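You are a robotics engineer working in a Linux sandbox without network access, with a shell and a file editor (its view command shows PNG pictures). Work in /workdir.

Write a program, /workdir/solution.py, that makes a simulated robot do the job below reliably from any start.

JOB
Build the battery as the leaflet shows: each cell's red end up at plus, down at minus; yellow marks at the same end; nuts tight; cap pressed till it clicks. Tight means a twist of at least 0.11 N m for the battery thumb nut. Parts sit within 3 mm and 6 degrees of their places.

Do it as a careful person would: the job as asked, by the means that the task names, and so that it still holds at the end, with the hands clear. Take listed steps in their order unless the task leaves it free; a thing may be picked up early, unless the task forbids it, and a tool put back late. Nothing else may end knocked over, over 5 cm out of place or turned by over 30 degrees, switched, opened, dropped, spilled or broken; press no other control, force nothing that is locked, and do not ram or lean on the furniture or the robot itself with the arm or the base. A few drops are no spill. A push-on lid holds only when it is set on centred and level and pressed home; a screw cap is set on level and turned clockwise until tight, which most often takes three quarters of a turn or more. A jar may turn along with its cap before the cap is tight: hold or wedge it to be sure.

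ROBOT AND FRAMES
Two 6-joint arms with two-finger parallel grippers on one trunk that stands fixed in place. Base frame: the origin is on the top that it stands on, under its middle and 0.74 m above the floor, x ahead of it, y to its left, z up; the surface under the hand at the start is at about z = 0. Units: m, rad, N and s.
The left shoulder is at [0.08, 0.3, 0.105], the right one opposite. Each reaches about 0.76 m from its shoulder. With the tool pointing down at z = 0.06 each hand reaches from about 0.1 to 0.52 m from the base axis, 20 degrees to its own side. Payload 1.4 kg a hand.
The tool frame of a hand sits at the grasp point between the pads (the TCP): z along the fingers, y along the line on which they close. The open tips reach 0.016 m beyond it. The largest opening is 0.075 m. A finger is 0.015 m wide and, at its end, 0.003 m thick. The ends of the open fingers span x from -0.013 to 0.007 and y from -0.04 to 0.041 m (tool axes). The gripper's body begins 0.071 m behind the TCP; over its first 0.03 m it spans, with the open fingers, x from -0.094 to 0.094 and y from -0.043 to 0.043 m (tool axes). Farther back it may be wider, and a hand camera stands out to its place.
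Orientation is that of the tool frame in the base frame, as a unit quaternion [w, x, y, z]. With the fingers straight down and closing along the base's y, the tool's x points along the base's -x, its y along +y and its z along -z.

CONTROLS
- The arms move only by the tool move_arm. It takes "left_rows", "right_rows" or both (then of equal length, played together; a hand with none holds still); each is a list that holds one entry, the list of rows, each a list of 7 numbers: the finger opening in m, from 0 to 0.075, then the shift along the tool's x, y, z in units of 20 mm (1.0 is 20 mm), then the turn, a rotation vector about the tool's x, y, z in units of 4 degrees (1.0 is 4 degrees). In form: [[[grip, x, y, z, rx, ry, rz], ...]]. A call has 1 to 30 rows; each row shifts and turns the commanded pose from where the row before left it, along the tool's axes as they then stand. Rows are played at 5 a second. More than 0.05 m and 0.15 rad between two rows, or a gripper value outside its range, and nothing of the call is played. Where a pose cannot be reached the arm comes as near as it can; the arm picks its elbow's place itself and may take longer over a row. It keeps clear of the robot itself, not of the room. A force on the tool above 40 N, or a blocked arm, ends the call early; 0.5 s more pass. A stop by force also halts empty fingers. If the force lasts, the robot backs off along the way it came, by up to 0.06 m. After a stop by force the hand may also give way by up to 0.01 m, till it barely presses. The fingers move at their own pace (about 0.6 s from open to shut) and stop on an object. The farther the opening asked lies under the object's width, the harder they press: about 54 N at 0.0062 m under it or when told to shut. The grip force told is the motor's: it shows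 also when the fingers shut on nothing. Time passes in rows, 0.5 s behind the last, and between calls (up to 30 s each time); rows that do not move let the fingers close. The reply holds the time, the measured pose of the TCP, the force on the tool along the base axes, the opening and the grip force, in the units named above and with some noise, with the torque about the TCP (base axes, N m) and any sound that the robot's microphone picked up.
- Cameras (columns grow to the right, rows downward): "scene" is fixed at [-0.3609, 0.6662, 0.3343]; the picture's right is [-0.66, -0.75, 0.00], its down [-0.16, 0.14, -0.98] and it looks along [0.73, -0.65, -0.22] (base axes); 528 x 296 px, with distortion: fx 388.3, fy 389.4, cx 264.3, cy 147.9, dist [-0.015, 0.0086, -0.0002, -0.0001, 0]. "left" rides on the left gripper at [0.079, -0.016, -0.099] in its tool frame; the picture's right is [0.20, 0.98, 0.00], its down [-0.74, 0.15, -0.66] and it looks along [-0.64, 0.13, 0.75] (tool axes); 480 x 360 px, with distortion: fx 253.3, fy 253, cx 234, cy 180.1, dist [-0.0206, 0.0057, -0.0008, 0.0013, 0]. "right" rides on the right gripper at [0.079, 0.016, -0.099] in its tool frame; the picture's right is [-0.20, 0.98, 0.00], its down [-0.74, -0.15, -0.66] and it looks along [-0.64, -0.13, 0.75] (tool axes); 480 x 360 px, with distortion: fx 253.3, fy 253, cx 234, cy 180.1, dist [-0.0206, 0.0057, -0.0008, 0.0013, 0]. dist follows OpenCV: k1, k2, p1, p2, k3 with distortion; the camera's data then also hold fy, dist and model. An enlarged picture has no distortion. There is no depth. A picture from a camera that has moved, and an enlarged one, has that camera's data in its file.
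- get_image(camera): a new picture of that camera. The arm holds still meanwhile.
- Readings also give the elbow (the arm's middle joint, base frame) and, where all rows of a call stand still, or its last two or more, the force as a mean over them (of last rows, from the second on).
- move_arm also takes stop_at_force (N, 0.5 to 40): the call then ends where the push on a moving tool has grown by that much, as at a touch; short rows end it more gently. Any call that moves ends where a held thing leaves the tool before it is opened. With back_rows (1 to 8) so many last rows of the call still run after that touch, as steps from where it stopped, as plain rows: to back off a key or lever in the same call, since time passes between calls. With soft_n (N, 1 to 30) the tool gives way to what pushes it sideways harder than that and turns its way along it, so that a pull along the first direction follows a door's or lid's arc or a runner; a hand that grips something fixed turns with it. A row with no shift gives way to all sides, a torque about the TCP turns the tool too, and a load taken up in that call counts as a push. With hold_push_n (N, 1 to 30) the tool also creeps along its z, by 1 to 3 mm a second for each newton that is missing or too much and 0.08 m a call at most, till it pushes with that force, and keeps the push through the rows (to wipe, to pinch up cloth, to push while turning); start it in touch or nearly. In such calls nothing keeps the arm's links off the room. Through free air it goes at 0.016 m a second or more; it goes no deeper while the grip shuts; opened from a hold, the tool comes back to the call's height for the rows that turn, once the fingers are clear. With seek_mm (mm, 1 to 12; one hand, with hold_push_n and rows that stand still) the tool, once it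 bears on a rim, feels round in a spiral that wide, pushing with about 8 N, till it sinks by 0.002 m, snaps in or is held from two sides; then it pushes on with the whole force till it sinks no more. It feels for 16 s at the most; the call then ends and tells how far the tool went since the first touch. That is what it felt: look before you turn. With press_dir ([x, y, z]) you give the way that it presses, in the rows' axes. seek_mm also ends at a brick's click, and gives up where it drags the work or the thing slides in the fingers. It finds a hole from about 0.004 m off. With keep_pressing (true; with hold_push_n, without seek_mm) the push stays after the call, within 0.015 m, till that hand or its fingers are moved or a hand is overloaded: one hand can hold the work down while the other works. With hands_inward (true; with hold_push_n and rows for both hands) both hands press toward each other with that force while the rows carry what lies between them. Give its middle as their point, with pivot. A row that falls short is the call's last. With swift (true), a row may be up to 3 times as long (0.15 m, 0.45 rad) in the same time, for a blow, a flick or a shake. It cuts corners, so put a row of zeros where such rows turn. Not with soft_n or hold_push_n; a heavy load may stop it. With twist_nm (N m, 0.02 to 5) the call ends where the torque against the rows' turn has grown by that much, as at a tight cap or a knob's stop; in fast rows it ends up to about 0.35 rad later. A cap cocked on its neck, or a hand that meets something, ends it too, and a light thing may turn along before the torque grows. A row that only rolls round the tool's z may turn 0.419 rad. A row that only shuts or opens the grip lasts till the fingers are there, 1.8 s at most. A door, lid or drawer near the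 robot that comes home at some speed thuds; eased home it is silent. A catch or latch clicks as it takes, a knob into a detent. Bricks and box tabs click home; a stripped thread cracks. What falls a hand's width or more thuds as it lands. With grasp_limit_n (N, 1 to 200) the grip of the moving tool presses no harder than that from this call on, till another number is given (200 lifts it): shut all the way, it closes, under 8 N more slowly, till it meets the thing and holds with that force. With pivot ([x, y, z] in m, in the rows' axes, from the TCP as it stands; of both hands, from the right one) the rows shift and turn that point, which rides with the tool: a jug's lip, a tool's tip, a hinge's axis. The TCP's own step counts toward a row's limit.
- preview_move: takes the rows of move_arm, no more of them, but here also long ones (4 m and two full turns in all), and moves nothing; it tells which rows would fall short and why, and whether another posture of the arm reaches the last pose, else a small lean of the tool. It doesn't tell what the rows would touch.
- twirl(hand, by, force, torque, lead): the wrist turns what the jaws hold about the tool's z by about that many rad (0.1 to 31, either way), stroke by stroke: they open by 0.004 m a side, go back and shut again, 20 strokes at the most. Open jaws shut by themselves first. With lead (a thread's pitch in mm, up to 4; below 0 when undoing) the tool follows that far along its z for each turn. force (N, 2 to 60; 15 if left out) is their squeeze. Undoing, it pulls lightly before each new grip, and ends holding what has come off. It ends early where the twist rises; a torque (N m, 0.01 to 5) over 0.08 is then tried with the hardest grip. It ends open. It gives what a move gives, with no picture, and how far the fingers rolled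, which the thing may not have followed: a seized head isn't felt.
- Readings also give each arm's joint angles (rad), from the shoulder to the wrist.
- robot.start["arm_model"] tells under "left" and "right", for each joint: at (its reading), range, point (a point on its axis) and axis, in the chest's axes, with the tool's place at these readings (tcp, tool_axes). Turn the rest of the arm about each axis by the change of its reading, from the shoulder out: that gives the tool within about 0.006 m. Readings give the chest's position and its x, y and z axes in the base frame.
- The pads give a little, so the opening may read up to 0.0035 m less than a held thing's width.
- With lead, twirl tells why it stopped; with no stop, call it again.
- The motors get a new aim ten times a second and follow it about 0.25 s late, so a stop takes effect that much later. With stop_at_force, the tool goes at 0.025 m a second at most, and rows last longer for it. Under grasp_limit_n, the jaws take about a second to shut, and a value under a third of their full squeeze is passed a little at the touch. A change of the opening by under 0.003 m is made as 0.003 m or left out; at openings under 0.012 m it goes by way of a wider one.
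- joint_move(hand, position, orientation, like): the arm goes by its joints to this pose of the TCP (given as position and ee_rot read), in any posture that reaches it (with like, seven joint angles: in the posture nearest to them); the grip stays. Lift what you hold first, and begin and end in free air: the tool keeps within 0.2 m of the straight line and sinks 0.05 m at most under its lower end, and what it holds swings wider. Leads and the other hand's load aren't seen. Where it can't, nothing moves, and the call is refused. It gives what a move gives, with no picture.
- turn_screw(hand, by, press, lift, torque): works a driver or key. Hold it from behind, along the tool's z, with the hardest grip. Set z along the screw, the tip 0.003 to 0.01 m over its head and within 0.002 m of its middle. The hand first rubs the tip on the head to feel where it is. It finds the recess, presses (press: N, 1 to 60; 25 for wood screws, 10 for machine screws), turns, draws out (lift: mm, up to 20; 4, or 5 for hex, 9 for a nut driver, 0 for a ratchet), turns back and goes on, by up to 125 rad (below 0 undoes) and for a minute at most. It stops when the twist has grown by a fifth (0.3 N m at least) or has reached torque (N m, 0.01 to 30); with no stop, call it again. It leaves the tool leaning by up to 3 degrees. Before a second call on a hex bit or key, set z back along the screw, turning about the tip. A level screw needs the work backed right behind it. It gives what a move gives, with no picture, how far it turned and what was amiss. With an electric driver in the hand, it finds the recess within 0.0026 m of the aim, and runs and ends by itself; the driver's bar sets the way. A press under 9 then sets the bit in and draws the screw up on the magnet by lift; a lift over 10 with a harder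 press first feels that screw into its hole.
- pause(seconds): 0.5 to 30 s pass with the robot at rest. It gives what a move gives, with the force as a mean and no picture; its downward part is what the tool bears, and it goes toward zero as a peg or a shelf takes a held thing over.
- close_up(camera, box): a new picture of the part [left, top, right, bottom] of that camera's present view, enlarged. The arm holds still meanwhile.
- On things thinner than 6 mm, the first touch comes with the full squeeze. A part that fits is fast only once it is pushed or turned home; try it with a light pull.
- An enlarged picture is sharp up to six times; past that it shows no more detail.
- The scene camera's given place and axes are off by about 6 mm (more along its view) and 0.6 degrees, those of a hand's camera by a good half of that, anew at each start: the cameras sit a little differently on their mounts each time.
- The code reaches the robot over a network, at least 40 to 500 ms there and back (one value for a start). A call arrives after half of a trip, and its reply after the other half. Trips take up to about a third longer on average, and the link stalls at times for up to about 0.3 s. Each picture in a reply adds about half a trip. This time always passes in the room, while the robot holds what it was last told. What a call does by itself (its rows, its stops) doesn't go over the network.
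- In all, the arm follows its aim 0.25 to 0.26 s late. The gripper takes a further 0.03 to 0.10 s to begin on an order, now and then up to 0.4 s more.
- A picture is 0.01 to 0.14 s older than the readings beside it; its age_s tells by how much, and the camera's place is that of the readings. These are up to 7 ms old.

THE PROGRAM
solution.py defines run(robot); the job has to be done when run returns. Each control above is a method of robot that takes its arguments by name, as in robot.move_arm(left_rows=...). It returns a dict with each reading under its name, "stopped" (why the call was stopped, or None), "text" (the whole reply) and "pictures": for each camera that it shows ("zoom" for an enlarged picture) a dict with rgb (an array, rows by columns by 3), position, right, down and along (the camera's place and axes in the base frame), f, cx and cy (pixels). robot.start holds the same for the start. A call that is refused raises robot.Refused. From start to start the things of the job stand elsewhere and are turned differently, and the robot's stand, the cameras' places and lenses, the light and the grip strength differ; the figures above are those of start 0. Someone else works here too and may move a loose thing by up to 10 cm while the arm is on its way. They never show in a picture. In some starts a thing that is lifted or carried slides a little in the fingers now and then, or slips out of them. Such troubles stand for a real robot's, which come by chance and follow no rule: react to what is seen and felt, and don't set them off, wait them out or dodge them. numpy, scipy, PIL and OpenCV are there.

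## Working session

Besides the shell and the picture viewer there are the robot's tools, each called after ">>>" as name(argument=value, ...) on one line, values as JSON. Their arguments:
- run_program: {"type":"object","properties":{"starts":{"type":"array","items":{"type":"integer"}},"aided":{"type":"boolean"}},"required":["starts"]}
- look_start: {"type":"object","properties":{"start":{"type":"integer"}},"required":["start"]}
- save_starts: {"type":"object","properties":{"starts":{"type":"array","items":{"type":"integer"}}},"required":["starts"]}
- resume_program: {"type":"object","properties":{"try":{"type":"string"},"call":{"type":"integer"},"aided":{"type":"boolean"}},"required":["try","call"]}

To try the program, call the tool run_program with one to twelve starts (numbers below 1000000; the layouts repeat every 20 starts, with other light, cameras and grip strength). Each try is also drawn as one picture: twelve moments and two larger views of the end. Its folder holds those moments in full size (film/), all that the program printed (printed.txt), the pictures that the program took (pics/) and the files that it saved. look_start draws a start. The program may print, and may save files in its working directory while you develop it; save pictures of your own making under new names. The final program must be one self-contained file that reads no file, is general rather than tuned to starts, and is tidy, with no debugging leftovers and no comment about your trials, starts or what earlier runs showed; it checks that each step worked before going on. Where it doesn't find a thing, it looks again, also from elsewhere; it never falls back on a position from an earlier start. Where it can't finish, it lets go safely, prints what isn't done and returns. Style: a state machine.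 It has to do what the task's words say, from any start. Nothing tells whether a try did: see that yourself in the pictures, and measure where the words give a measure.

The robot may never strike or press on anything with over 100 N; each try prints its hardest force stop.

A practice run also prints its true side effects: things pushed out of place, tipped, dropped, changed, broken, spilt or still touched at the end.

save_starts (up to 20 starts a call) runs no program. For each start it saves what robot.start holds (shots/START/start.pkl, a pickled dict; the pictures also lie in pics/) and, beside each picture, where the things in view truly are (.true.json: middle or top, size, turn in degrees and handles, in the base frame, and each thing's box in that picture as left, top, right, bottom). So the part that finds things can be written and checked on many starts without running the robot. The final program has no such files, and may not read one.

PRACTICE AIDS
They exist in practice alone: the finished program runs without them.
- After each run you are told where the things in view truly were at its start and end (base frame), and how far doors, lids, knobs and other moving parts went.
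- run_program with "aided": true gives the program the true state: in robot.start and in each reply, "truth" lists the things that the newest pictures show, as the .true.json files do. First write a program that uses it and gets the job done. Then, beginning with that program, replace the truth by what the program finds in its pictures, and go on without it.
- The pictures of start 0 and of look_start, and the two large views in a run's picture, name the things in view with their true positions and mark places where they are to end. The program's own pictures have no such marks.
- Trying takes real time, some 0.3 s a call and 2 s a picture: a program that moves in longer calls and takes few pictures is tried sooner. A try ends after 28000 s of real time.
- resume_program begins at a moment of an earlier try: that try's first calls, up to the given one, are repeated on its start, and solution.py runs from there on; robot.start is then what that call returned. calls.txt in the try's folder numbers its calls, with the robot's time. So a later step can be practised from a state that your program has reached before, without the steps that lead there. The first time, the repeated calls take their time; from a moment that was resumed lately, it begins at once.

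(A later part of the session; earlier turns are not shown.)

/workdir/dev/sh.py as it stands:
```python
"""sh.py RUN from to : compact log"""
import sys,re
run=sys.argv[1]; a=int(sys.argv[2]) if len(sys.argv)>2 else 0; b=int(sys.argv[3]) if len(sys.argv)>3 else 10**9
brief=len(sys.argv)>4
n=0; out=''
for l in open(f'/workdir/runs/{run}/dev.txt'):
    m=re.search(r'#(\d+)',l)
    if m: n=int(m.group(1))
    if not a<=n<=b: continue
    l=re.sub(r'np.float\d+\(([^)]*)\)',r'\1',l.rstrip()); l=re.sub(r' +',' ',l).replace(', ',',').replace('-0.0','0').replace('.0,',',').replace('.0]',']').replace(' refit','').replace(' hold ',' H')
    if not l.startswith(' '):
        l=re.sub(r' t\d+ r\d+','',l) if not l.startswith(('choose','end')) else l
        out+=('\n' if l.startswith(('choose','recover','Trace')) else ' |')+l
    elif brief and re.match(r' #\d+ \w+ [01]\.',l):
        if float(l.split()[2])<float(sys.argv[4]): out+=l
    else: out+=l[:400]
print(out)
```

```bash
cd /workdir && cat src/s5_room*
```

```text
# ---------------------------------------------------------------------------------------------
# The room: what stands where, and how to move without touching it

HORIZON = 0.08
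CLUTTER_TOP = 0.105
JOINT_WEIGHTS = np.array([1.5, 1.5, 1.2, 0.7, 0.7, 0.5])
JOINT_MARGIN = 2.5 * DEG
MAST = np.array([(0, 0, 0.02, 0.044), (0, 0, 0.07, 0.034),
                 *[(0.02 - z / 4, 0, z, 0.024) for z in np.arange(0.11, 0.5, 0.03)]])
DOWN = frame(turn=(0, math.pi, 0))


class Room:
    def __init__(self, arms):
        self.arms = arms
        self.things = []
        self.screens = []
        self.doubt = 0.05

    def of_kind(self, *kinds):
        return [thing for thing in self.things if thing.kind in kinds]

    def besides(self, *things):
        return [thing for thing in self.things + self.screens if thing not in things]

    def landing(self, eye, ray):
        """Where a ray meets the top of a plate, a tray's floor or the table."""
        for thing in sorted(self.of_kind(COVER, HOLDER, KIT_TRAY, CELL_TRAY), key=lambda thing: -thing.middle[2]):
            level = TRAY_FLOOR if thing.kind in (KIT_TRAY, CELL_TRAY) else thing.middle[2] + thing.kind.middle[2]
            point = on_level(eye, ray, level)
            if np.all(np.abs(apply(inverse(thing.pose), point)[:2]) < thing.kind.high[:2]):
                return point
        return on_level(eye, ray)

    def clearance(self, centres, radii, skip=(), floor=True):
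        """Least distance from the table and the things, for each of several sets of spheres."""
        shape = centres.shape[:2]
        points, radii = centres.reshape(-1, 3), np.broadcast_to(radii, shape).ravel()
        bottoms = points[:, 2] - radii
        gaps = np.minimum(bottoms if floor else np.inf + bottoms, HORIZON)
        low = np.flatnonzero(bottoms < CLUTTER_TOP + 0.03)
        low_points, low_radii = points[low], radii[low]
        for thing in self.besides(*skip):
            if thing in self.screens:
                gaps = np.minimum(gaps, thing.distance(points) - radii - 0.005)
            else:
                reach = length(thing.kind.high - thing.kind.middle) + 0.03
                near = low[((low_points - thing.middle) ** 2).sum(1) < (reach + low_radii) ** 2]
                gaps[near] = np.minimum(gaps[near], thing.distance(points[near]) - radii[near])
        return gaps.reshape(shape).min(1)

    def other(self, arm):
        return self.arms[arm is self.arms[0]]

    def robot_clearance(self, arm, tools, centres, radii, parked=False):
        """Least distance of an arm from the mast, its own foot and the other arm, as it is or parked."""
        other = self.other(arm)
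        tool, its_centres, its_radii = other.spheres(other.home if parked else other.joints)
        fixed = np.vstack([MAST, np.c_[its_centres[0], its_radii],
                           np.c_[apply(tool[0], HAND_BULK[:, :3]), HAND_BULK[:, 3]],
                           *[np.r_[each.foot + (-0.02, 0, 0.045), 0.085] for each in self.arms]])
        hand = apply(tools, HAND_BULK[:, :3])
        moving = np.concatenate([hand, centres[:, 3:]], axis=1)
        gaps = length(moving[:, :, None] - fixed[:, :3]) - fixed[:, 3] - np.r_[HAND_BULK[:, 3], radii[3:]][:, None]
        own = length(hand[:, :, None] - centres[:, None, :3]) - HAND_BULK[:, 3:] - 0.035
        barred = [2 * length(hand - apply(pose, HAND_BULK[:, :3])).max(1) - 0.07 for pose in arm.barred]
        return np.min([gaps.min((1, 2)), own.min((1, 2)), *barred], axis=0)

    def arm_clearance(self, arm, joints, skip=()):
        """Least distances of an arm with its load from the things and from the robot, its lowest point, its place."""
        tools, centres, radii = arm.spheres(joints)
        spheres = hand_spheres(arm.gap)
        if arm.held:
            load = apply(arm.hold, arm.held.kind.hull)
            spheres = np.r_[spheres, np.c_[load, np.zeros(len(load))]]
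        hand = apply(tools, spheres[:, :3])
        gaps = np.c_[np.minimum(self.clearance(hand, spheres[:, 3], [arm.held, *skip]),
                                self.clearance(centres[:, 1:], radii[1:], [arm.held])),
                     self.robot_clearance(arm, tools, centres, radii)]
        return gaps, (hand[..., 2] - spheres[:, 3]).min(1), tools[:, :3, 3]

    def is_roomy(self, gaps):
        return (gaps > (0.015 + self.doubt, 0.02)).all(1)

    def route(self, arm, goal, ceiling):
        """Joint waypoints that keep clear of things and, away from both ends, above the ceiling."""
        ends = np.array([arm.joints, goal])
        end_gaps, end_lows, end_places = self.arm_clearance(arm, ends)

        def is_clear(joints):
            gaps, lows, places = self.arm_clearance(arm, joints)
            away = places[:, None] - end_places
            wanted = np.minimum((end_gaps - 0.002 + 0.25 * length(away)[..., None]).min(1), (0.01 + self.doubt, 0.015))
            height = np.minimum((end_lows - 0.02 + length(away[..., :2])).min(1), ceiling)
            return (gaps >= wanted).all(1) & (lows >= height)

        def line_is_clear(start, end):
            count = 2 + int(np.abs((end - start) * JOINT_WEIGHTS).max() / 0.03)
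            return is_clear(np.linspace(start, end, count)).all()

        if line_is_clear(*ends):
            return list(ends)
        shares = np.clip(RANDOM.uniform(-0.5, 1.5, (400, 1)), 0, 1)
        nodes = ends[0] + shares * (ends[1] - ends[0]) + RANDOM.normal(size=(400, 6)) * RANDOM.uniform(0.05, 0.5, (400, 1))
        nodes = np.clip(nodes, arm.limits[:, 0] + JOINT_MARGIN, arm.limits[:, 1] - JOINT_MARGIN)
        nodes = nodes[(np.abs(nodes[:, 4] - math.pi / 2) < 1.3) & (nodes[:, 2] < 2.6)]
        gaps, lows, _ = self.arm_clearance(arm, nodes)
        nodes = np.r_[ends, nodes[self.is_roomy(gaps) & (lows > ceiling + 0.01)][:90]]
        costs = length((nodes[:, None] - nodes) * JOINT_WEIGHTS) + 0.2
        checked = {}
        for _ in range(400):
            distances, previous = dijkstra(costs, indices=1, return_predecessors=True)
            if np.isinf(distances[0]):
                break
            path = [0]
            while path[-1] != 1:
                path.append(previous[path[-1]])
            for edge in zip(path, path[1:]):
                if edge not in checked:
                    checked[edge] = line_is_clear(*nodes[list(edge)])
                if not checked[edge]:
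                    costs[edge] = costs[edge[::-1]] = np.inf
                    break
            else:
                return list(nodes[path])
        return None

    def travel(self, arm, goal):
        """Takes an arm to joint angles, high over the work if there is such a way."""
        path = self.route(arm, goal, CLUTTER_TOP) or self.route(arm, goal, 0.0)
        if not path:
            raise Setback(f'there is no free way for the {arm.side} arm')
        arm.follow(path)

    def park(self, arm):
        if np.abs(arm.joints - arm.home).max() > 0.05:
            self.travel(arm, arm.home)

    def give_way_to(self, arm):
        self.park(self.other(arm))


# ---------------------------------------------------------------------------------------------
# Looking for things

PARTS = {CELL: 6, HOLDER: 1, COVER: 1, BLOCK: 1, BAR: 2, CAP: 1, NUT: 2}
SURE = {CAP: 0.75, NUT: 0.45}
FLOOR_CELL = 0.004
FLOOR_GRID = np.stack(np.meshgrid(np.arange(-0.3, 1.1, FLOOR_CELL), np.arange(-1, 1, FLOOR_CELL), [0.0],
                                  indexing='ij'), -1)[:, :, 0]


def match_on_floor(inner_map, outer_map, size, turns, open_behind=False):
    """Pose of the rectangle that best fills with the inner map and is bordered by the outer one."""
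    half = int((length(np.array(size)) / 2 + 0.03) / FLOOR_CELL)
    offsets = np.stack(np.meshgrid(*[np.arange(-half, half + 1) * FLOOR_CELL] * 2, indexing='ij'), -1)
    best = -np.inf, None
    for turn in turns:
        local = offsets @ spin(turn)[:2, :2]
        over = (np.abs(local) - np.array(size) / 2).max(-1)
        inner = (over < 0) * np.where(over > -0.025, 1, 0.3)
        outer = (over > 0) & (over < 0.025) & ~(open_behind & (local[..., 0] > size[0] / 4))
        scores = sum(cv2.filter2D(image, -1, (mask / mask.sum()).astype(np.float32), borderType=cv2.BORDER_CONSTANT)
                     for image, mask in ((inner_map, inner), (outer_map, outer))) / 2
        cell = np.unravel_index(scores.argmax(), scores.shape)
        if scores[cell] > best[0]:
            best = scores[cell], frame(FLOOR_GRID[cell], (0, 0, turn))
    return best[1]


class Eyes:
    """Takes pictures with the hand cameras and keeps the room up to date."""

    def __init__(self, link, room):
        self.link, self.room, self.arms = link, room, link.arms
        self.calibration = Calibration(self.arms)
        self.wide_views = []
        self.green = None
        self.mirages = []

    def shoot(self, arm, points=None):
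        """A picture of the whole view, or enlarged round some points."""
        focal, centre, size = arm.lens
        width, middle = size[0], size / 2
        if points is not None:
            local = apply(inverse(arm.pose @ arm.camera), points)
            pixels = np.clip(focal * local[:, :2] / np.maximum(local[:, 2:], 0.02) + centre, 0, size)
            width = np.clip((np.ptp(pixels, axis=0) * size[0] / size).max() + 12, size[0] / 6, size[0])
            middle = (pixels.min(0) + pixels.max(0)) / 2
        box = math.ceil(width / 4) * 4 * size / size[0]
        corner = np.clip(middle - box / 2, 0, size - box).astype(int)
        reply = self.link.call('close_up', camera=arm.side, box=[int(v) for v in (*corner, *(corner + box))])
        view = View(arm, reply['pictures']['zoom'])
        if points is None:
            self.wide_views.append(view)
        return view

    def framed(self, arm, tools, points):
        """Share of the points that lie in the picture and clear of the fingers, for each tool pose."""
        focal, centre, size = arm.lens
        in_tool = apply(inverse(tools), points)
        local = apply(inverse(arm.camera), in_tool)
        pixels = focal * local[..., :2] / np.maximum(local[..., 2:], 1e-3) + centre
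        share = cast(arm.camera[:3, 3], in_tool.reshape(-1, 3), [(frame(), hand_hulls(arm.gap))])[0]
        return (np.all((pixels > 8) & (pixels < size - 8), axis=-1) & (share.reshape(len(tools), -1) > 1)).mean(1)

    def unhidden(self, eye, points, skip):
        bodies = [(thing.pose, thing.kind.bulk) for thing in self.room.besides(*skip)]
        return cast(eye, points, bodies)[0] > 0.97

    def viewpoints(self, arm, points, distances, count=3000):
        """Random postures, high over the work, from which the arm's camera sees the points."""
        focal, centre, size = arm.lens
        tilts = RANDOM.normal(size=(count, 3)) * (0.45, 0.45, 0)
        tools = frame(turn=tilts) @ spin(RANDOM.uniform(0, 2 * math.pi, count)) @ DOWN
        pixels = RANDOM.uniform((0.15, 0.1), (0.85, 0.5), (count, 2)) * size
        rays = unit(np.c_[(pixels - centre) / focal, np.ones(count)]) * RANDOM.uniform(*distances, (count, 1))
        tools[:, :3, 3] = points.mean(0) - (tools[:, :3, :3] @ apply(arm.camera, rays)[..., None])[..., 0]
        tools = tools[tools[:, 2, 3] > CLUTTER_TOP + TIP_Z + self.room.doubt]
        joints, room, _ = arm.solve(tools)
        keep = (room > 2 * JOINT_MARGIN) & (np.abs(joints[:, 4] - math.pi / 2) < 1.1)
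        if keep.any():
            gaps, lows, _ = self.room.arm_clearance(arm, joints[keep])
            keep[keep] = (self.room.is_roomy(gaps) & (lows > CLUTTER_TOP + self.room.doubt)
                          & (self.framed(arm, tools[keep], points) > 0.95))
        return joints[keep], apply(tools[keep], arm.camera[:3, 3])

    def look(self, points, skip=(), arms=None, near=0.3, avoid=(), wider=0.0):
        """An enlarged picture of some points; an arm moves if no camera sees them well.

        Avoid lists places of the camera that the new one should differ from.
        """
        arms = [arm for arm in arms or self.arms if not arm.held]
        middle = points.mean(0)

        def faults(eyes):
            sight = eyes - middle
            repeats = sum(unit(sight) @ unit(eye - middle) > math.cos(20 * DEG) for eye in avoid)
            return 12 * np.maximum(length(sight) - near, 0) + 10 * np.maximum(0.75 - unit(sight)[:, 2], 0) + 4 * repeats

        options = []
        for arm in arms:
            eye = apply(arm.pose, arm.camera[:3, 3])
            if self.framed(arm, arm.pose[None], points)[0] > 0.95:
                options.append((faults(eye[None])[0], arm, None, eye))
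        if not any(option[0] < 0.5 and self.unhidden(option[3], points, skip).mean() > 0.85 for option in options):
            for arm in arms:
                joints, eyes = self.viewpoints(arm, points, (0.16, max(near, length(middle - arm.foot))))
                costs = 0.5 + faults(eyes) + length((joints - arm.joints) * JOINT_WEIGHTS)
                options += [(costs[k], arm, joints[k], eyes[k]) for k in np.argsort(costs)[:25]]
        if not options:
            return None
        _, arm, joints, _ = min(options, key=lambda option: option[0] + 8 * (~self.unhidden(option[3], points, skip)).mean())
        if joints is not None:
            self.room.give_way_to(arm)
            self.room.travel(arm, joints)
        return self.shoot(arm, np.r_[points, around(middle, wider)])

    def floor_map(self, test, height=0.0, favour=1):
        """From above, from -1 to 1: how surely the points at a height show where a test of the picture holds."""
        votes, total = np.zeros((2, *FLOOR_GRID.shape[:2]), np.float32)
        for view in self.wide_views:
            view.settle()
            match, seen = view.look_up(test(view), FLOOR_GRID + height * EZ)
            weight = seen * (0.3 * view.eye[2] / length(view.eye - FLOOR_GRID) ** 2) ** 2
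            votes += weight * np.where(match, favour, -1)
            total += weight * np.where(match, favour, 1)
        return votes / (total + 5e-3)

    def map_fixtures(self):
        """Finds the leaflet, with the wall behind it, and the two trays."""
        green = self.green = self.floor_map(View.shows_table)
        beige = np.minimum(-green, 0.75 + 0.25 * self.floor_map(View.shows_tray))
        low = (self.floor_map(View.shows_table, 0.12) > 0.1) | (FLOOR_GRID[..., 0] < 0.15)
        tall = np.where(low, -1, -self.floor_map(View.shows_table, 0, 3)).astype(np.float32)
        printed = self.floor_map(View.shows_print, 0.06, 2)
        stand = match_on_floor(tall + 0.5 * printed, -0.6 * tall, (LEAFLET_DEPTH, 0.42),
                               np.arange(-60, 61, 2) * DEG, open_behind=True)
        self.room.screens = [Thing(LEAFLET, stand @ frame(-LEAFLET_DEPTH / 2 * EX, -LEAFLET_SLOPE * EY)),
                             Thing(WALL, stand @ frame(LEAFLET_DEPTH / 2 * EX))]
        self.room.things = self.room.besides(*self.room.screens, *self.room.of_kind(KIT_TRAY, CELL_TRAY))
        for screen in self.room.screens:
            beige[screen.distance(FLOOR_GRID) < 0] = -1
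        for kind in (KIT_TRAY, CELL_TRAY):
            tray = Thing(kind, match_on_floor(beige, green, 2 * kind.high[:2], np.arange(0, 180, 3) * DEG))
            beige[tray.distance(FLOOR_GRID) < 0.01] = -1
            self.room.things.append(tray)

    def recognise(self, view, kind, skip=()):
        """Things of a kind in a picture, leaving out the known ones and the leaflet's drawings."""
        known = self.room.besides(*skip)
        found = detect(view, kind, known, self.room.landing, self.room.doubt)
        solid = [thing for thing in known if thing.kind not in (KIT_TRAY, CELL_TRAY)]
        return [thing for thing in found if not any(thing.overlaps(other) for other in solid)]

    def calibrate(self, arm, cradle, count):
        """Shows the cradle to an arm's camera from postures that differ as much as they can."""
        self.room.give_way_to(arm)
        visited, used = [arm.joints], 0
        for _ in range(2 * count):
            outline = apply(cradle.pose, CRADLE.corners)
            joints, eyes = self.viewpoints(arm, outline, (0.2, max(0.35, length(cradle.middle - arm.foot))))
            if not len(joints):
                break
            novelty = length(joints[:, None] - np.array(visited)).min(1) - 0.25 * length(joints - arm.joints)
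            best = next((k for k in np.argsort(-novelty) if unit(eyes[k] - cradle.middle)[2] > 0.45
                         and self.unhidden(eyes[k], outline, [cradle]).mean() > 0.8), 0)
            visited.append(joints[best])
            self.room.travel(arm, joints[best])
            view = self.shoot(arm, around(cradle.middle, 0.075 + 0.03 / (1 + used)))
            used += self.learn(view, cradle)
            self.shoot(arm)
            if used == count:
                return
        if used < count / 2:
            raise Setback(f'the {arm.side} camera has seen too little of the cradle')

    def learn(self, view, cradle):
        for sighted in detect(view, CRADLE, [], on_level, 0.05)[:1]:
            fit = Fit([sighted], [view], [], frame(sighted.middle), spread(15, 5), (1.5, 1, 0.6))
            if fit.support > 0.6 and self.calibration.update(view, fit):
                cradle.pose = self.calibration.cradle_pose(self.calibration.state)
                return True
        return False

    def search_spots(self, focus):
        """Places on the table within reach, those nearest to the points of the focus first."""
        spots = FLOOR_GRID[::10, ::10].reshape(-1, 3) + 0.012 * EZ
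        reach = np.min([length(spots - arm.foot) for arm in self.arms], axis=0)
        spots = spots[(reach > 0.08) & (reach < 0.7) & (spots[:, 0] > -0.1) & (length(spots) > 0.07)]
        for thing in self.room.besides(*self.room.of_kind(KIT_TRAY, CELL_TRAY)):
            spots = spots[thing.distance(spots) > 0]
        return spots[np.argsort(length(spots[:, None] - np.array(focus)).min(1))]

    def sweep(self, focus, width=0.1):
        """Pictures that cover the table bit by bit, starting at the focus."""
        spots = self.search_spots(focus)
        while len(spots):
            view = self.look(around(spots[0], 0.035), near=0.36, wider=width)
            covered = np.arange(len(spots)) == 0
            if view:
                yield view
                seen = self.unhidden(view.eye, spots, []) & (length(spots - view.eye) < 0.5)
                for offset in around(np.zeros(3), 0.022):
                    seen &= view.look_up(view.free, spots + offset)[1]
                covered |= seen
            spots = spots[~covered]

    def refit_trays(self):
        for tray in self.room.of_kind(KIT_TRAY, CELL_TRAY):
            outline = apply(tray.pose, tray.kind.bulk[0].rim)
            views = sorted(self.wide_views, key=lambda view: -view.look_up(view.free, outline)[1].mean()
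                           / length(view.eye - tray.middle))[:5]
            fit = Fit([tray], views, self.room.besides(tray), tray.pose, spread((15, 15, 0.2), (0.1, 0.1, 6)),
                      (12, 8, 5, 3, 2))
            if fit.support > 0.4:
                fit.accept()

    def lacking(self):
        return [kind for kind, count in PARTS.items() if len(self.room.of_kind(kind)) < count]

    def note_parts(self, view):
        """Adds the missing parts that a picture shows, once an enlarged one bears them out."""
        for kind in self.lacking():
            for sighted in self.recognise(view, kind):
                if kind not in self.lacking() or sum(sighted.overlaps(other) for other in self.mirages) > 1:
                    continue
                close = self.shoot(view.arm, around(sighted.middle, kind.radius + 0.01))
                found = self.recognise(close, kind)
                if found and found[0].merit > SURE.get(kind, 0.55):
                    self.room.things.append(found[0])

    def search(self, focus, kinds, pictures=70):
        """Looks over the table, from the focus outward, till no part of the kinds is missing."""
        for number, view in enumerate(self.sweep(focus)):
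            self.note_parts(view)
            if number == pictures or not set(kinds) & set(self.lacking()):
                return

    def refit(self, view, things, pivot, tight, loose):
        """Corrects the pose of a rigid group, with more leeway if that suits far better; gives the fit's support."""
        others = self.room.besides(*things)
        fit = Fit(things, [view], others, pivot, tight, (3, 2, 1.2, 0.8, 0.6))
        if fit.support < 0.75:
            wide = Fit(things, [view], others, pivot, loose, (8, 5, 3, 2, 1, 0.6))
            if wide.support > max(fit.support + 0.12, 0.65):
                fit = wide
        if fit.support < 0.4 or fit.count < 20:
            return 0.0
        fit.accept()
        return fit.support

    def forget(self, thing):
        self.room.things.remove(thing)
        self.mirages.append(thing)

    def track(self, arm, thing):
        """Brings a loose thing's pose up to date from where the camera is; forgets it if it has gone."""
        view = self.shoot(arm, around(thing.middle, thing.kind.radius + 0.01))
        float_height = apply(thing.pose, thing.kind.hull)[:, 2].min() - self.room.landing(thing.middle, -EZ)[2]
        if abs(float_height) < 3 * MM:
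            thing.pose = shifted(thing.pose, -float_height * EZ)
        support = self.refit(view, [thing], frame(thing.middle), spread((2.5, 2.5, 0.35), (0.7, 0.7, 4)),
                             spread((6, 6, 2), 10))
        if support > 0.7 or support > 0.5 and view.colour_score(thing.kind, thing.pose[None])[0] > 0.45:
            return
        self.forget(thing)
        self.note_parts(self.shoot(arm))
        raise Setback(f'the {thing.kind.name} is no longer where it was')

    def measure_hold(self, arm):
        """Measures how a thing sits between the fingers: as it was gripped, unless it has plainly slid."""
        thing = arm.held
        view = self.shoot(arm, around(thing.middle, thing.kind.radius + 0.005))
        others, pads = self.room.besides(thing), view.tool @ frame((TIP_Z - 6 * MM) * EZ)
        loose = spread((3, 1.5, 4), (1.5, 12, 1.5))
        thing.pose = view.tool @ arm.first_hold
        fit = Fit([thing], [view], others, pads, spread((0.6, 1.5, 0.45), 0.8), (3, 2, 1.2, 0.8, 0.6))
        has_slid = length(fit.step[[0, 2]]) > 2 * MM
        if has_slid or fit.support < 0.75:
            slides = RANDOM.normal(size=(1500, 2, 3)) * spread((5, 0, 6), (0, 20, 0)).reshape(2, 3)
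            poses = pads @ frame(slides[:, 0], slides[:, 1]) @ inverse(pads) @ thing.pose
            likely = poses[view.colour_score(thing.kind, poses, 1 * MM).argmax()]
            wide = max((Fit([Thing(thing.kind, pose)], [view], others, pads, loose, (6, 4, 3, 2, 1, 0.6))
                        for pose in (thing.pose, fit.pose, likely)), key=lambda fit: fit.support)
            if wide.support > max(fit.support + (-0.05 if has_slid else 0.12), 0.55):
                fit, arm.first_hold = wide, inverse(view.tool) @ wide.pose
        if fit.support > 0.3:
            arm.hold = inverse(view.tool) @ fit.pose
        arm.note_reading()
        return fit

    def track_build(self, view, build):
        """Brings the pose of the cradle, with all that is on it, up to date; gives whether it was made out."""
        cradle = build[0]
        level = frame(cradle.pose[:3, 3] * (1, 1, 0), heading(cradle.pose) * EZ) @ inverse(cradle.pose)
        for thing in build:
            thing.pose = level @ thing.pose
        return self.refit(view, build, frame(cradle.middle), spread((2, 2, 1.2), (0.4, 0.4, 2)),
                          spread((8, 8, 1.5), (0.5, 0.5, 8))) > 0.5

    def find_build(self, build):
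        """Searches for the cradle, with all that is on it, round where it was."""
        cradle = build[0]
        whole = Kind('battery', [solid.placed(inverse(cradle.pose) @ thing.pose)
                                 for thing in build for solid in thing.kind.solids], [])
        whole.anchors = [(colour, apply(inverse(cradle.pose) @ thing.pose, place), area) for thing in build
                         for colour, place, area in thing.kind.anchors if thing.kind in (CRADLE, HOLDER, COVER)]
        for _, view in zip(range(12), self.sweep([cradle.middle], 0.15)):
            for found in detect(view, whole, self.room.besides(*build), on_level, self.room.doubt):
                motion = found.pose @ inverse(cradle.pose)
                for thing in build:
                    thing.pose = motion @ thing.pose
                return
        raise Setback('the cradle was not found again')
```

```bash
cd /workdir && cat src/s6_plan* && python3 dev/sh.py 023_start0 604 700 | cut -c1-170 | head -70
```

```text
# ---------------------------------------------------------------------------------------------
# Planning how to hold a thing, and where to set it down for a new hold

STEEPEST = 62 * DEG
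BACK_OFF = 0.03
LIFT = 0.028
REGRASP_COST = 10


class Grips:
    """The ways to hold a kind of thing: tool poses in its frame, with their widths and costs.

    Each spot gives a height on the thing's z, the axis that the fingers close along, the side
    that the hand comes from, the width held and a cost.
    """

    def __init__(self, kind, *spots):
        rows = []
        for height, closing, side, width, cost in spots:
            hand = hand_spheres((width + 3) * MM)
            for angle in np.arange(-90, 91, 15) * DEG:
                z = -side * spin(angle, closing)[:3, 2]
                for y in (closing, -closing):
                    for bite, extra in ((4.5 * MM, 0), (2 * MM, 1.5)):
                        pose = frame_of_axes(np.cross(y, z), y, z, height * MM * EZ - (TIP_Z - bite) * z)
                        if np.all(Thing(kind, frame()).distance(apply(pose, hand[:, :3])) > hand[:, 3]):
                            rows.append((pose, width * MM, cost + extra))
        self.poses, self.widths, self.costs = (np.array(column) for column in zip(*rows))
        self.spins = spin(np.arange(0, 360, 360 / (kind.symmetry or 24)) * DEG)


GRIPS = {kind: Grips(kind, *spots) for kind, spots in {
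    CRADLE: [(28, EY, 1, 58, 0)],
    CELL: [(63.5, EY, 1, 21, 0), (6.5, EY, -1, 21, 0)],
    HOLDER: [(9, EY, 1, 58, 0)],
    COVER: [(8, EY, 1, 58, 0)],
    BAR: [(9.5, EY, 1, 11, 0), (9.5, EX, 1, 26, 1)],
    BLOCK: [(19, EX, 1, 8, 0), (19, EY, 1, 16, 1), (8, EX, 1, 16, 0.5), (8, EY, 1, 42, 1)],
    NUT: [(9, EY, 1, 17.4, 0)],
    CAP: [(9, EX, 1, 14, 0), (9, EY, 1, 22, 0.5)]}.items()}


def backed_off(tool, distance=BACK_OFF):
    return tool @ frame(-distance * EZ)


class Place:
    """Where a hand takes a thing or lets go of it.

    The thing gets there by the offsets, the last one first.  The hand may lean by up to the
    given angle there, and opens by one of the margins on each side.
    """

    def __init__(self, pose, cost=0.0, offsets=(LIFT * EZ,), steepest=STEEPEST, margins=(6 * MM, 3.5 * MM)):
        self.pose, self.cost, self.offsets, self.steepest, self.margins = pose, cost, offsets, steepest, margins


class Stance:
    """An arm's tool pose and opening at a place."""

    def __init__(self, place, arm, tool, width, margin):
        self.place, self.arm, self.tool, self.width = place, arm, tool, width
        self.opening = min(width + 2 * margin, FULL_GAP)


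class Planner:
    """Searches the graph of places and holds for the way that takes a thing to its goal."""

    def __init__(self, room, eyes):
        self.room, self.eyes, self.arms = room, eyes, room.arms
        self.recent = []

    def relays(self, thing, target, count):
        """Free places, well within the table, where the thing could be set down."""
        near, wide = (cv2.blur(self.eyes.green, (size, size)) for size in (11, 35))
        reach = np.array([length(FLOOR_GRID - arm.foot) for arm in self.arms])
        good = (near > 0.3) & (wide > 0) & (reach.min(0) > 0.17) & (reach.min(0) < 0.42) & (FLOOR_GRID[..., 0] > 0.1)
        spots, odds = FLOOR_GRID[good], np.where(reach.max(0) < 0.45, 4.0, 1.0)[good]
        places = []
        for number, rest in enumerate(thing.kind.rests if len(spots) else []):
            chosen = spots[RANDOM.choice(len(spots), 4 * count, p=odds / odds.sum())]
            poses = frame(chosen) @ spin(RANDOM.uniform(0, 2 * math.pi, len(chosen))) @ rest
            gaps = self.room.clearance(apply(poses, thing.kind.hull), 0.0, [thing], floor=False)
            costs = REGRASP_COST + (number > 0) + 150 * np.maximum(0.03 - gaps, 0) + 5 * length(chosen - target)
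            places += [Place(poses[k], costs[k]) for k in np.flatnonzero(gaps > 0.015)[:count]]
        return places

    def rate(self, arm, thing, place, tools, width, least):
        """The best of some tool poses at a place, and what its nearness to limits and things costs."""
        ways = [tools, backed_off(tools, BACK_OFF if place.steepest == STEEPEST else 0.01)]
        ways += [shifted(tools, offset) for offset in place.offsets]
        joints, room, _ = arm.solve(np.concatenate(ways))
        poses, centres, radii = arm.spheres(joints)
        links = self.room.clearance(centres[:, 1:], radii[1:], [thing])
        body = self.room.robot_clearance(arm, poses, centres, radii, parked=True)
        room, links, body = (values.reshape(len(ways), -1).min(0) for values in (room, links, body))
        best = np.inf, None
        for number, margin in enumerate(place.margins):
            hand = hand_spheres(min(width + 2 * margin, FULL_GAP))
            points = apply(poses, hand[:, :3])
            slack = 0.03 * np.maximum(length(hand[:, :3] - TIP_Z * EZ) - 0.02, 0)
            gaps = self.room.clearance(points, hand[:, 3] + slack, [thing]).reshape(len(ways), -1).min(0)
            costs = number + 0.7 * np.maximum(3 - gaps / MM, 0) + 0.15 * np.maximum(12 - room / DEG, 0)
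            costs += 0.3 * length((joints[:len(tools)] - arm.home) * JOINT_WEIGHTS)
            costs += 0.5 * np.maximum(10 - body / MM, 0)
            costs[(gaps < least) | (room < JOINT_MARGIN) | (links < 5 * MM) | (body < -0.03)] = np.inf
            if costs.min() < best[0]:
                best = costs.min(), Stance(place, arm, tools[costs.argmin()], width, margin)
        return best

    def search(self, thing, places, holder, regrasp=False):
        """Stances along the cheapest way from the first place, or from the hand that holds it, to the last."""
        grips = GRIPS[thing.kind]
        holds = [(arm, k) for arm in self.arms for k in range(len(grips.poses))]
        poses, widths, prices = grips.poses, grips.widths, grips.costs
        if holder:
            holds.append((holder, len(poses)))
            poses, widths = np.r_[poses, [inverse(holder.hold)]], np.r_[widths, holder.width]
            prices = np.r_[prices, 0]
        nodes = {hold: len(places) + k for k, hold in enumerate(holds)}
        costs = np.full((len(places) + len(holds),) * 2, np.inf)
        turned = (grips.spins[:, None] @ poses).reshape(-1, 4, 4)
        candidates = {}
        for number, place in enumerate(places):
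            rise = place.pose[2, :3] @ turned[:, :3, :3]
            level = np.abs(rise[:, 1]) < max(0.14, np.abs(rise[:, 1]).min() + 0.01, 1.2 * abs(np.sin(2 * lean(place.pose))) / 2)
            usable = np.flatnonzero(level & (-rise[:, 2] > math.cos(place.steepest)))
            if not len(usable):
                continue
            tools, grip = place.pose @ turned[usable], usable % len(poses)
            price = prices[grip] + 2 * (1 + rise[usable, 2]) + 3 * np.abs(rise[usable, 1]) + place.cost / 2 + 0.5
            for arm in self.arms:
                near = arm.nominal_joints(inverse(arm.error(arm.home)) @ tools)[1] > -JOINT_MARGIN
                for k in np.unique(grip[near]):
                    if (arm, k) in nodes:
                        edge, own = (number, nodes[arm, k]), near & (grip == k)
                        costs[edge] = costs[edge[::-1]] = price[own].min()
                        candidates[edge] = arm, thing, place, tools[own], widths[k], (1.2 if k < len(grips.poses) else -1.5) * MM
        if regrasp:
            costs[-1, len(places) - 1] = costs[len(places) - 1, -1] = np.inf
        start, stances = len(costs) - 1 if holder else 0, {}
        for _ in range(600):
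            distances, previous = dijkstra(costs, indices=len(places) - 1, return_predecessors=True)
            if np.isinf(distances[start]):
                break
            path = [start]
            while path[-1] != len(places) - 1:
                path.append(previous[path[-1]])
            edges = [(min(pair), max(pair)) for pair in zip(path, path[1:])]
            if all(edge in stances for edge in edges):
                return [stances[edge] for edge in edges]
            for edge in set(edges) - set(stances):
                extra, stances[edge] = self.rate(*candidates[edge])
                costs[edge] = costs[edge[::-1]] = costs[edge] + extra
        return None

    def plan(self, thing, goal, regrasp=False):
        """Stances that take a thing to its goal, from where it lies or from the hand that holds it."""
        holder = next((arm for arm in self.arms if arm.held is thing), None)
        first = [] if holder else [Place(thing.pose)]
        way = self.search(thing, first + [goal], holder, regrasp)
        if not way and self.recent:
            way = self.search(thing, first + self.recent + [goal], holder, regrasp)
        for count in (30, 100):
            way = way or self.search(thing, first + self.relays(thing, goal.pose[:3, 3], count) + [goal],
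                                     holder, regrasp)
        if not way:
            raise Setback(f'no way was found to bring the {thing.kind.name} to its place')
        self.recent = [stance.place for stance in way[1::2][:None if holder else -1]]
        return way

    def stance_to_turn(self, thing):
        """The best stance with the fingers straight down on a round thing."""
        grips = GRIPS[thing.kind]
        straight = np.argmin(grips.costs + grips.poses[:, 2, 2])
        tools, width = thing.pose @ grips.spins @ grips.poses[straight], grips.widths[straight]
        place = Place(thing.pose, 0, (0.02 * EZ,), 0, (3 * MM,))
        _, stance = min((self.rate(arm, thing, place, tools, width, -1 * MM) for arm in self.arms),
                        key=lambda rated: rated[0])
        if not stance:
            raise Setback(f'the {thing.kind.name} is out of reach')
        return stance

    def put_aside(self, arm):
        """A stance at which a hand can set down what it holds."""
        for place in sorted(self.relays(arm.held, arm.pose[:3, 3], 30), key=lambda place: place.cost):
            way = self.search(arm.held, [place], arm)
            if way:
                return way[0]
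        raise Setback(f'no place was found to set down the {arm.held.kind.name}')


 |take #604 plan link bar l1(11,-12) l0(29,13) #607 bar 0.90 n78 [2.7,1.6,-0.4] [1.5,-0.4,0.1] #615 Hbar 0.93 n29 [-5.6,3.1,3.7] [-1.8,-5.5,1.8] slid |carry #615 plan lin
recover #636
choose_part #637 t828 r279 link bar 2 |take #637 plan link bar l2(29,13) l0(29,13) #640 bar 1.00 n52 [1,0.3,-0.1] [0.4,1,0.3] #649 Hbar 1.00 n37 [-0.7,1.1,0] [-0.7,1.6,1.
recover #671
choose_part #672 t860 r296 link bar 2 |take #672 plan link bar l6(29,13) l0(29,13) #675 bar 0.88 n52 [-1.8,0.5,0.2] [-0.3,-0.7,-0.1] #682 Hbar 0.97 n36 [-0.9,0.2,-0.4] [-
```

```bash
cd /workdir && cat dev/tr.py dev/bias.py dev/off.py | head -120; python3 dev/sh.py 023_start0 604 705 | fold -w 400 | head -30; python3 dev/tr.py 023_start0 bar 604 843 | head -60
```

```text
"""truth changes over time: tr.py RUN name-substring [from to]"""
import sys,pickle,re,numpy as np
run,name=sys.argv[1:3]; lo,hi=(int(v) for v in (sys.argv[3:5] or (0,99999)))
log=pickle.load(open(f'/workdir/runs/{run}/log.pkl','rb')); n0=int(re.search(r'#(\d+)',open(f'/workdir/runs/{run}/dev.txt').read()).group(1))
seen=set()
for i,(n,k,r) in enumerate(log,n0):
    if n!='close_up' and n!='get_image' and i>n0: continue
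    for t in r.get('truth') or []:
        if name in t['name']:
            key=(tuple(t['centre']),t['yaw'] if 'cell' not in t['name'] or 'cradle' in t['name'] else 0,t.get('tilt'))
            if key not in seen and lo<=i<=hi: print('#%d'%i,t['name'],t['centre'],t['yaw'],t.get('tilt'),{a:b for a,b in t.items() if a not in('name','centre','size','yaw','tilt','foot_top_z','box')} or '')
            seen.add(key)
"""bias.py RUN... : estimated minus true place of the held part relative to the cradle, in tool axes (x,y) and z"""
import sys; sys.path.insert(0,'/workdir/dev')
from off import *
import re
TN={'cell':'round cell','top holder':'top holder','link bar':'link bar','terminal block':'terminal block','cover':'battery cover','thumb nut':'battery thumb nut','dust cap':'dust cap','cradle':'cell cradle'}
for run in sys.argv[1:]:
    path='/workdir/runs/'+run
    log=pickle.load(open(path+'/log.pkl','rb')); n0=int(re.search(r'#(\d+)',open(path+'/dev.txt').read()).group(1)); V=pickle.load(open(path+'/views.pkl','rb'))
    res={}
    for a,b in zip(V,V[1:]):
        if b[1]=='cradle' and a[1]!='cradle' and b[0]==a[0]+1 and a[4]<.07:
            T=log[b[0]-n0][2]['truth']+log[a[0]-n0][2]['truth']
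            P=[p for n,p,m in b[5] if n==a[1] and not m]; C=[p for n,p,m in b[5] if n=='cradle'][0]
            if not P: continue
            P=min(P,key=lambda p:length(p[:3,3]-b[2][:3,3])); pm=apply(P,KINDS[a[1]].middle); cm=apply(C,CRADLE.middle)
            tp=[np.array(t['centre']) for t in T if t['name']==TN[a[1]]]; tc=[np.array(t['centre']) for t in T if t['name']=='cell cradle']
            if not tp or not tc: continue
            tp=min(tp,key=lambda p:length(p-pm))
            e=(pm-cm)-(tp-tc[0]); e=np.r_[e@b[2][:3,:2],e[2]]
            res.setdefault(a[1],[]).append(np.r_[e,pm[2]-tp[2],cm[2]-tc[0][2]])
    for k,v in res.items(): print(run,k,len(v),'mean',r1(np.mean(v,0)),'sd',r1(np.std(v,0)))
"""offline helpers"""
import sys,pickle,glob,time
sys.path.insert(0,'/workdir/dev')
from sol import *
import sol
np.set_printoptions(precision=4,suppress=True,linewidth=170)
class Fake:
    Refused=KeyError
    def __init__(s,start): s.start=start
def replay(path):
    """link and the views of a run"""
    log=pickle.load(open(path+'/log.pkl','rb')); link=Link(Fake(log[0][2])); views=[]
    for n,k,r in log[1:]:
        if 'left_position' in r:
            link.reading=r
            for a in link.arms: a.note_reading()
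        if n=='close_up' and k['camera']!='scene' and 'pictures' in r:
            v=View(link.arms[k['camera']=='right'],r['pictures']['zoom']); v.raw=r['pictures']['zoom']['rgb']; v.truth=r.get('truth'); views.append(v)
    return link,views,log
def draw(view,things,others=(),sc=2,im=None,col=(255,0,255)):
    if im is None: im=cv2.resize(np.ascontiguousarray(view.raw[...,::-1]),None,fx=sc,fy=sc,interpolation=cv2.INTER_CUBIC)
    if things:
        p=view.edges(list(things),list(others))[0]
        for u in view.project(p)[0]: cv2.circle(im,tuple(np.round((u+.5)*sc-.5).astype(int)),1 if sc>1.5 else 0,col,-1)
    return im
def tile(ims,cols,out='/workdir/tmp/a.png'):
    ims=list(ims)
    while len(ims)%cols: ims.append(np.zeros_like(ims[0]))
    cv2.imwrite(out,np.vstack([np.hstack(ims[r:r+cols]) for r in range(0,len(ims),cols)]))
KINDS={k.name:k for k in vars(sol).values() if isinstance(k,Kind)}
TN={'cell cradle':CRADLE,'round cell':CELL,'link bar':BAR,'top holder':HOLDER,'terminal block':BLOCK,'battery cover':COVER,'battery thumb nut':NUT,'dust cap':CAP,'cell tray':CELL_TRAY,'battery kit tray':KIT_TRAY}
def load(run):
    path='/workdir/runs/'+run; link,views,log=replay(path); out=pickle.load(open(path+'/out.pkl','rb'))
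    for a,e in zip(link.arms,out['errors']): a.errors=e
    for v in views: v.settle()
    room=Room(link.arms); ts=[Thing(KINDS[n],p) for n,p in out['things']]
    room.things=[t for t in ts if t.kind not in (LEAFLET,WALL)]; room.screens=[t for t in ts if t.kind in (LEAFLET,WALL)]
    room.doubt=.005; eyes=Eyes(link,room); eyes.wide_views=[v for v in views if v.focal<260]
    T={}
    for n,k,r in log:
        for t in r.get('truth') or []: T[t['name'],tuple(np.round(t['centre'],2))]=t
    T=[t for t in T.values() if t['name'] in TN]
    c=[t for t in T if 'cradle' in t['name']][0]
    A=room.of_kind(CRADLE)[0].pose@inverse(frame((*c['centre'][:2],0),(0,0,c['yaw']*DEG)))
    truth=[]
    for t in T:
        k=TN[t['name']]; R=spin(t['yaw']*DEG)
        if t['tilt']>60: R=R@frame(turn=(0,math.pi/2,0))
        th=Thing(k,A@frame(t['centre'])@R@frame(-k.middle)); th.t=t; truth.append(th)
    return link,room,eyes,views,truth
def crop(v,things,others=(),size=360,margin=1.25,extra=None):
    """overlay of edge points (green = matched, magenta = not) round the things"""
    P=np.vstack([apply(t.pose,t.kind.corners) for t in things[:1]]); px=v.project(P)[0]; c=(px.min(0)+px.max(0))/2; w=np.ptp(px,axis=0).max()*margin; s=size/w
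    M=np.array([[s,0,size/2-s*c[0]],[0,s,size/2-s*c[1]]]); im=cv2.warpAffine(np.ascontiguousarray(v.raw[...,::-1]),M,(size,size),flags=cv2.INTER_CUBIC)
    f=Fit(list(things),[v],list(others),frame(),spread(1,1),windows=()); r=f.measure(v,list(others),.6*MM); p=v.edges(list(things),list(others))[0]
    for u,row in zip(v.project(p)[0]@M[:,:2].T+M[:,2],r):
        cv2.circle(im,tuple(np.round(u).astype(int)),1,(0,255,255) if abs(row[7])<3*row[9] and row[8]>.25 else (255,0,255),-1)
    return im
class Upk(pickle.Unpickler):
    def persistent_load(s,p): return KINDS[p[1]] if p[0]=='kind' else getattr(sol,p[1]) if p[0]=='class' else None
def load(run,call):
    import re
    path='/workdir/runs/'+run
    log=pickle.load(open(path+'/log.pkl','rb')); n0=int(re.search(r'#(\d+)',open(path+'/dev.txt').read()).group(1))
    job,name=Upk(open(f'{path}/ck/{call}.pkl','rb')).load()
    job.link.reading=[r for _,_,r in log[:call-n0+1] if 'left_position' in r][-1]; job.eyes.green=job.eyes.green.astype(np.float32)/100
    return job
def r1(v,s=MM,d=1): return np.round(np.asarray(v)/s,d).tolist()
TRUE={'cell':'round cell','top holder':'top holder','link bar':'link bar','terminal block':'terminal block','cover':'battery cover','thumb nut':'battery thumb nut','dust cap':'dust cap','cradle':'cell cradle'}
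def saved_views(run):
    """(call, view, moved things, others, truth, gap)"""
    import re
    path='/workdir/runs/'+run
    log=pickle.load(open(path+'/log.pkl','rb')); n0=int(re.search(r'#(\d+)',open(path+'/dev.txt').read()).group(1)); V=pickle.load(open(path+'/views.pkl','rb'))
    tints={}
    for w in V:
        n,k,r=log[w[0]-n0]; p=r['pictures']['zoom']
        v=View.__new__(View); v.tool,v.pose=w[2:4]; v.eye=v.pose[:3,3]; v.hand=hand_hulls(w[4]); v.focal,v.centre=p['f'],np.array([p['cx'],p['cy']]); v.size=np.array(p['rgb'].shape[1::-1])
        v.arm=tints.setdefault(k['camera'],Fake(None)); v.arm.__dict__.setdefault('tint',np.zeros(3,np.float32))
        v.raw=p['rgb']; v.rgb=cv2.GaussianBlur(p['rgb'].astype(np.float32),(0,0),.7); v.features=colour_features(v.rgb); v.features-=v.colour_cast(); v.maps={}; v.free=v.mask([(v.tool,v.hand)])
        yield w[0],v,[Thing(KINDS[a],b) for a,b,m in w[5] if m],[Thing(KINDS[a],b) for a,b,m in w[5] if not m],r.get('truth'),w[4]
 |take #604 plan link bar l1(11,-12) l0(29,13) #607 bar 0.90 n78 [2.7,1.6,-0.4] [1.5,-0.4,0.1] #615 Hbar 0.93 n29 [-5.6,3.1,3.7] [-1.8,-5.5,1.8] slid |carry #615 plan link bar l6(29,13) |insert #616 #618 Hbar 1.00 n29 [0.2,-0.4,-0.1] [-0.1,0.5,0.1] #619 cradle 0.79 n270 [0,0.6,-0.3] [0.2,0.1,-0.2] #624 Hbar 0.97 n29 [0.2,-0.4,0] [0.1,0.7,-0.1] #625 cradle 0.72 n255 [-0.3,-0.4,-0.1] [0.2,0,-0.2] wi
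de sink left -2.0 F 1.9 |release #631 |check #634 #635 cradle 0.73 n325 [-0.4,-0.4,-0.4] [0.2,0,0] wide #636 bar 0.91 n45 [-0.9,1.7,-1.1] [1.4,1.6,0.2] !! Setback: the link bar 2 does not sit in its place.
recover #636
choose_part #637 t828 r279 link bar 2 |take #637 plan link bar l2(29,13) l0(29,13) #640 bar 1.00 n52 [1,0.3,-0.1] [0.4,1,0.3] #649 Hbar 1.00 n37 [-0.7,1.1,0] [-0.7,1.6,1.1] |carry #649 plan link bar l2(29,13) |insert #650 #652 Hbar 1.00 n37 [-0.7,1.1,0] [-0.7,1.6,1.1] #653 cradle 0.82 n293 [1.9,0,-0.1] [-0.3,0,0.1] #660 Hbar 0.97 n37 [-0.7,1.2,0] [-0.2,2,0.8] #661 cradle 0.77 n294 [0.2,0.4,-0.2] [
-0.2,0.1,0.1] sink left 0.0 F 5.0 |release #665 |check #669 #670 cradle 0.69 n377 [-0.2,0.3,-0.1] [-0.4,0.1,-0.1] wide #671 bar 1.00 n49 [0.2,1.2,-0.8] [4.6,4,0.1] !! Setback: the link bar 2 does not sit in its place.
recover #671
choose_part #672 t860 r296 link bar 2 |take #672 plan link bar l6(29,13) l0(29,13) #675 bar 0.88 n52 [-1.8,0.5,0.2] [-0.3,-0.7,-0.1] #682 Hbar 0.97 n36 [-0.9,0.2,-0.4] [-1.4,0.6,1.4] |carry #682 plan link bar l2(29,13) |insert #683 #685 Hbar 0.97 n35 [-0.9,0.1,-0.4] [-1.4,0.6,1.5] #686 cradle 0.81 n295 [0.2,0.1,-0.3] [-0.4,0.1,0] #692 Hbar 1.00 n36 [-1,0.3,-0.3] [-1,0.8,1.1] #693 cradle 0.76 n289 
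[-0.3,-0.1,-0.3] [-0.4,0.1,-0.1] wiggle wiggle sink left 1.3 F 3.4 |release #700 |check #704 #705 cradle 0.71 n374 [-0.4,0.1,0] [-0.3,-0.4,-0.2] wide
#604 link bar [0.122, -0.119, 0.005] -138.0 0 
#604 link bar [0.323, 0.133, 0.082] -63.0 0 
#615 link bar [0.124, -0.12, 0.029] -139.0 3 
#618 link bar [0.297, 0.126, 0.106] -63.0 5 
#624 link bar [0.297, 0.126, 0.092] -62.0 5 
#635 link bar [0.298, 0.126, 0.084] -63.0 8 
#635 link bar [0.322, 0.133, 0.082] -64.0 0 
#649 link bar [0.299, 0.127, 0.11] -64.0 8 
#649 link bar [0.323, 0.134, 0.081] -64.0 0 
#652 link bar [0.297, 0.125, 0.1] -63.0 4 
#660 link bar [0.299, 0.125, 0.092] -63.0 3 
#670 link bar [0.299, 0.126, 0.084] -63.0 8 
#670 link bar [0.323, 0.134, 0.082] -64.0 0 
#682 link bar [0.299, 0.126, 0.112] -64.0 8 
#682 link bar [0.323, 0.134, 0.082] -63.0 0 
#685 link bar [0.299, 0.125, 0.1] -62.0 3 
#692 link bar [0.3, 0.126, 0.092] -62.0 2 
#705 link bar [0.298, 0.125, 0.084] -64.0 7 
#717 link bar [0.299, 0.126, 0.111] -64.0 7 
#720 link bar [0.298, 0.124, 0.101] -63.0 2 
#727 link bar [0.299, 0.125, 0.093] -63.0 1 
#728 link bar [0.298, 0.125, 0.093] -63.0 1 
#737 link bar [0.298, 0.126, 0.084] -64.0 8 
#750 link bar [0.298, 0.127, 0.112] -64.0 8 
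#753 link bar [0.298, 0.125, 0.101] -63.0 3 
#761 link bar [0.299, 0.127, 0.093] -63.0 3 
#772 link bar [0.299, 0.125, 0.084] -64.0 7 
#784 link bar [0.299, 0.126, 0.112] -65.0 7 
#784 link bar [0.323, 0.135, 0.081] -64.0 0 
#787 link bar [0.3, 0.124, 0.1] -64.0 1 
#794 link bar [0.299, 0.125, 0.09] -63.0 1 
#805 link bar [0.299, 0.125, 0.101] -63.0 0 
#805 link bar [0.323, 0.135, 0.082] -64.0 0 
#812 link bar [0.299, 0.125, 0.091] -63.0 0 
#823 link bar [0.299, 0.124, 0.102] -64.0 1 
#824 link bar [0.299, 0.124, 0.101] -64.0 1 
#830 link bar [0.3, 0.126, 0.091] -63.0 0 
#842 link bar [0.322, 0.134, 0.082] -64.0 0 
```

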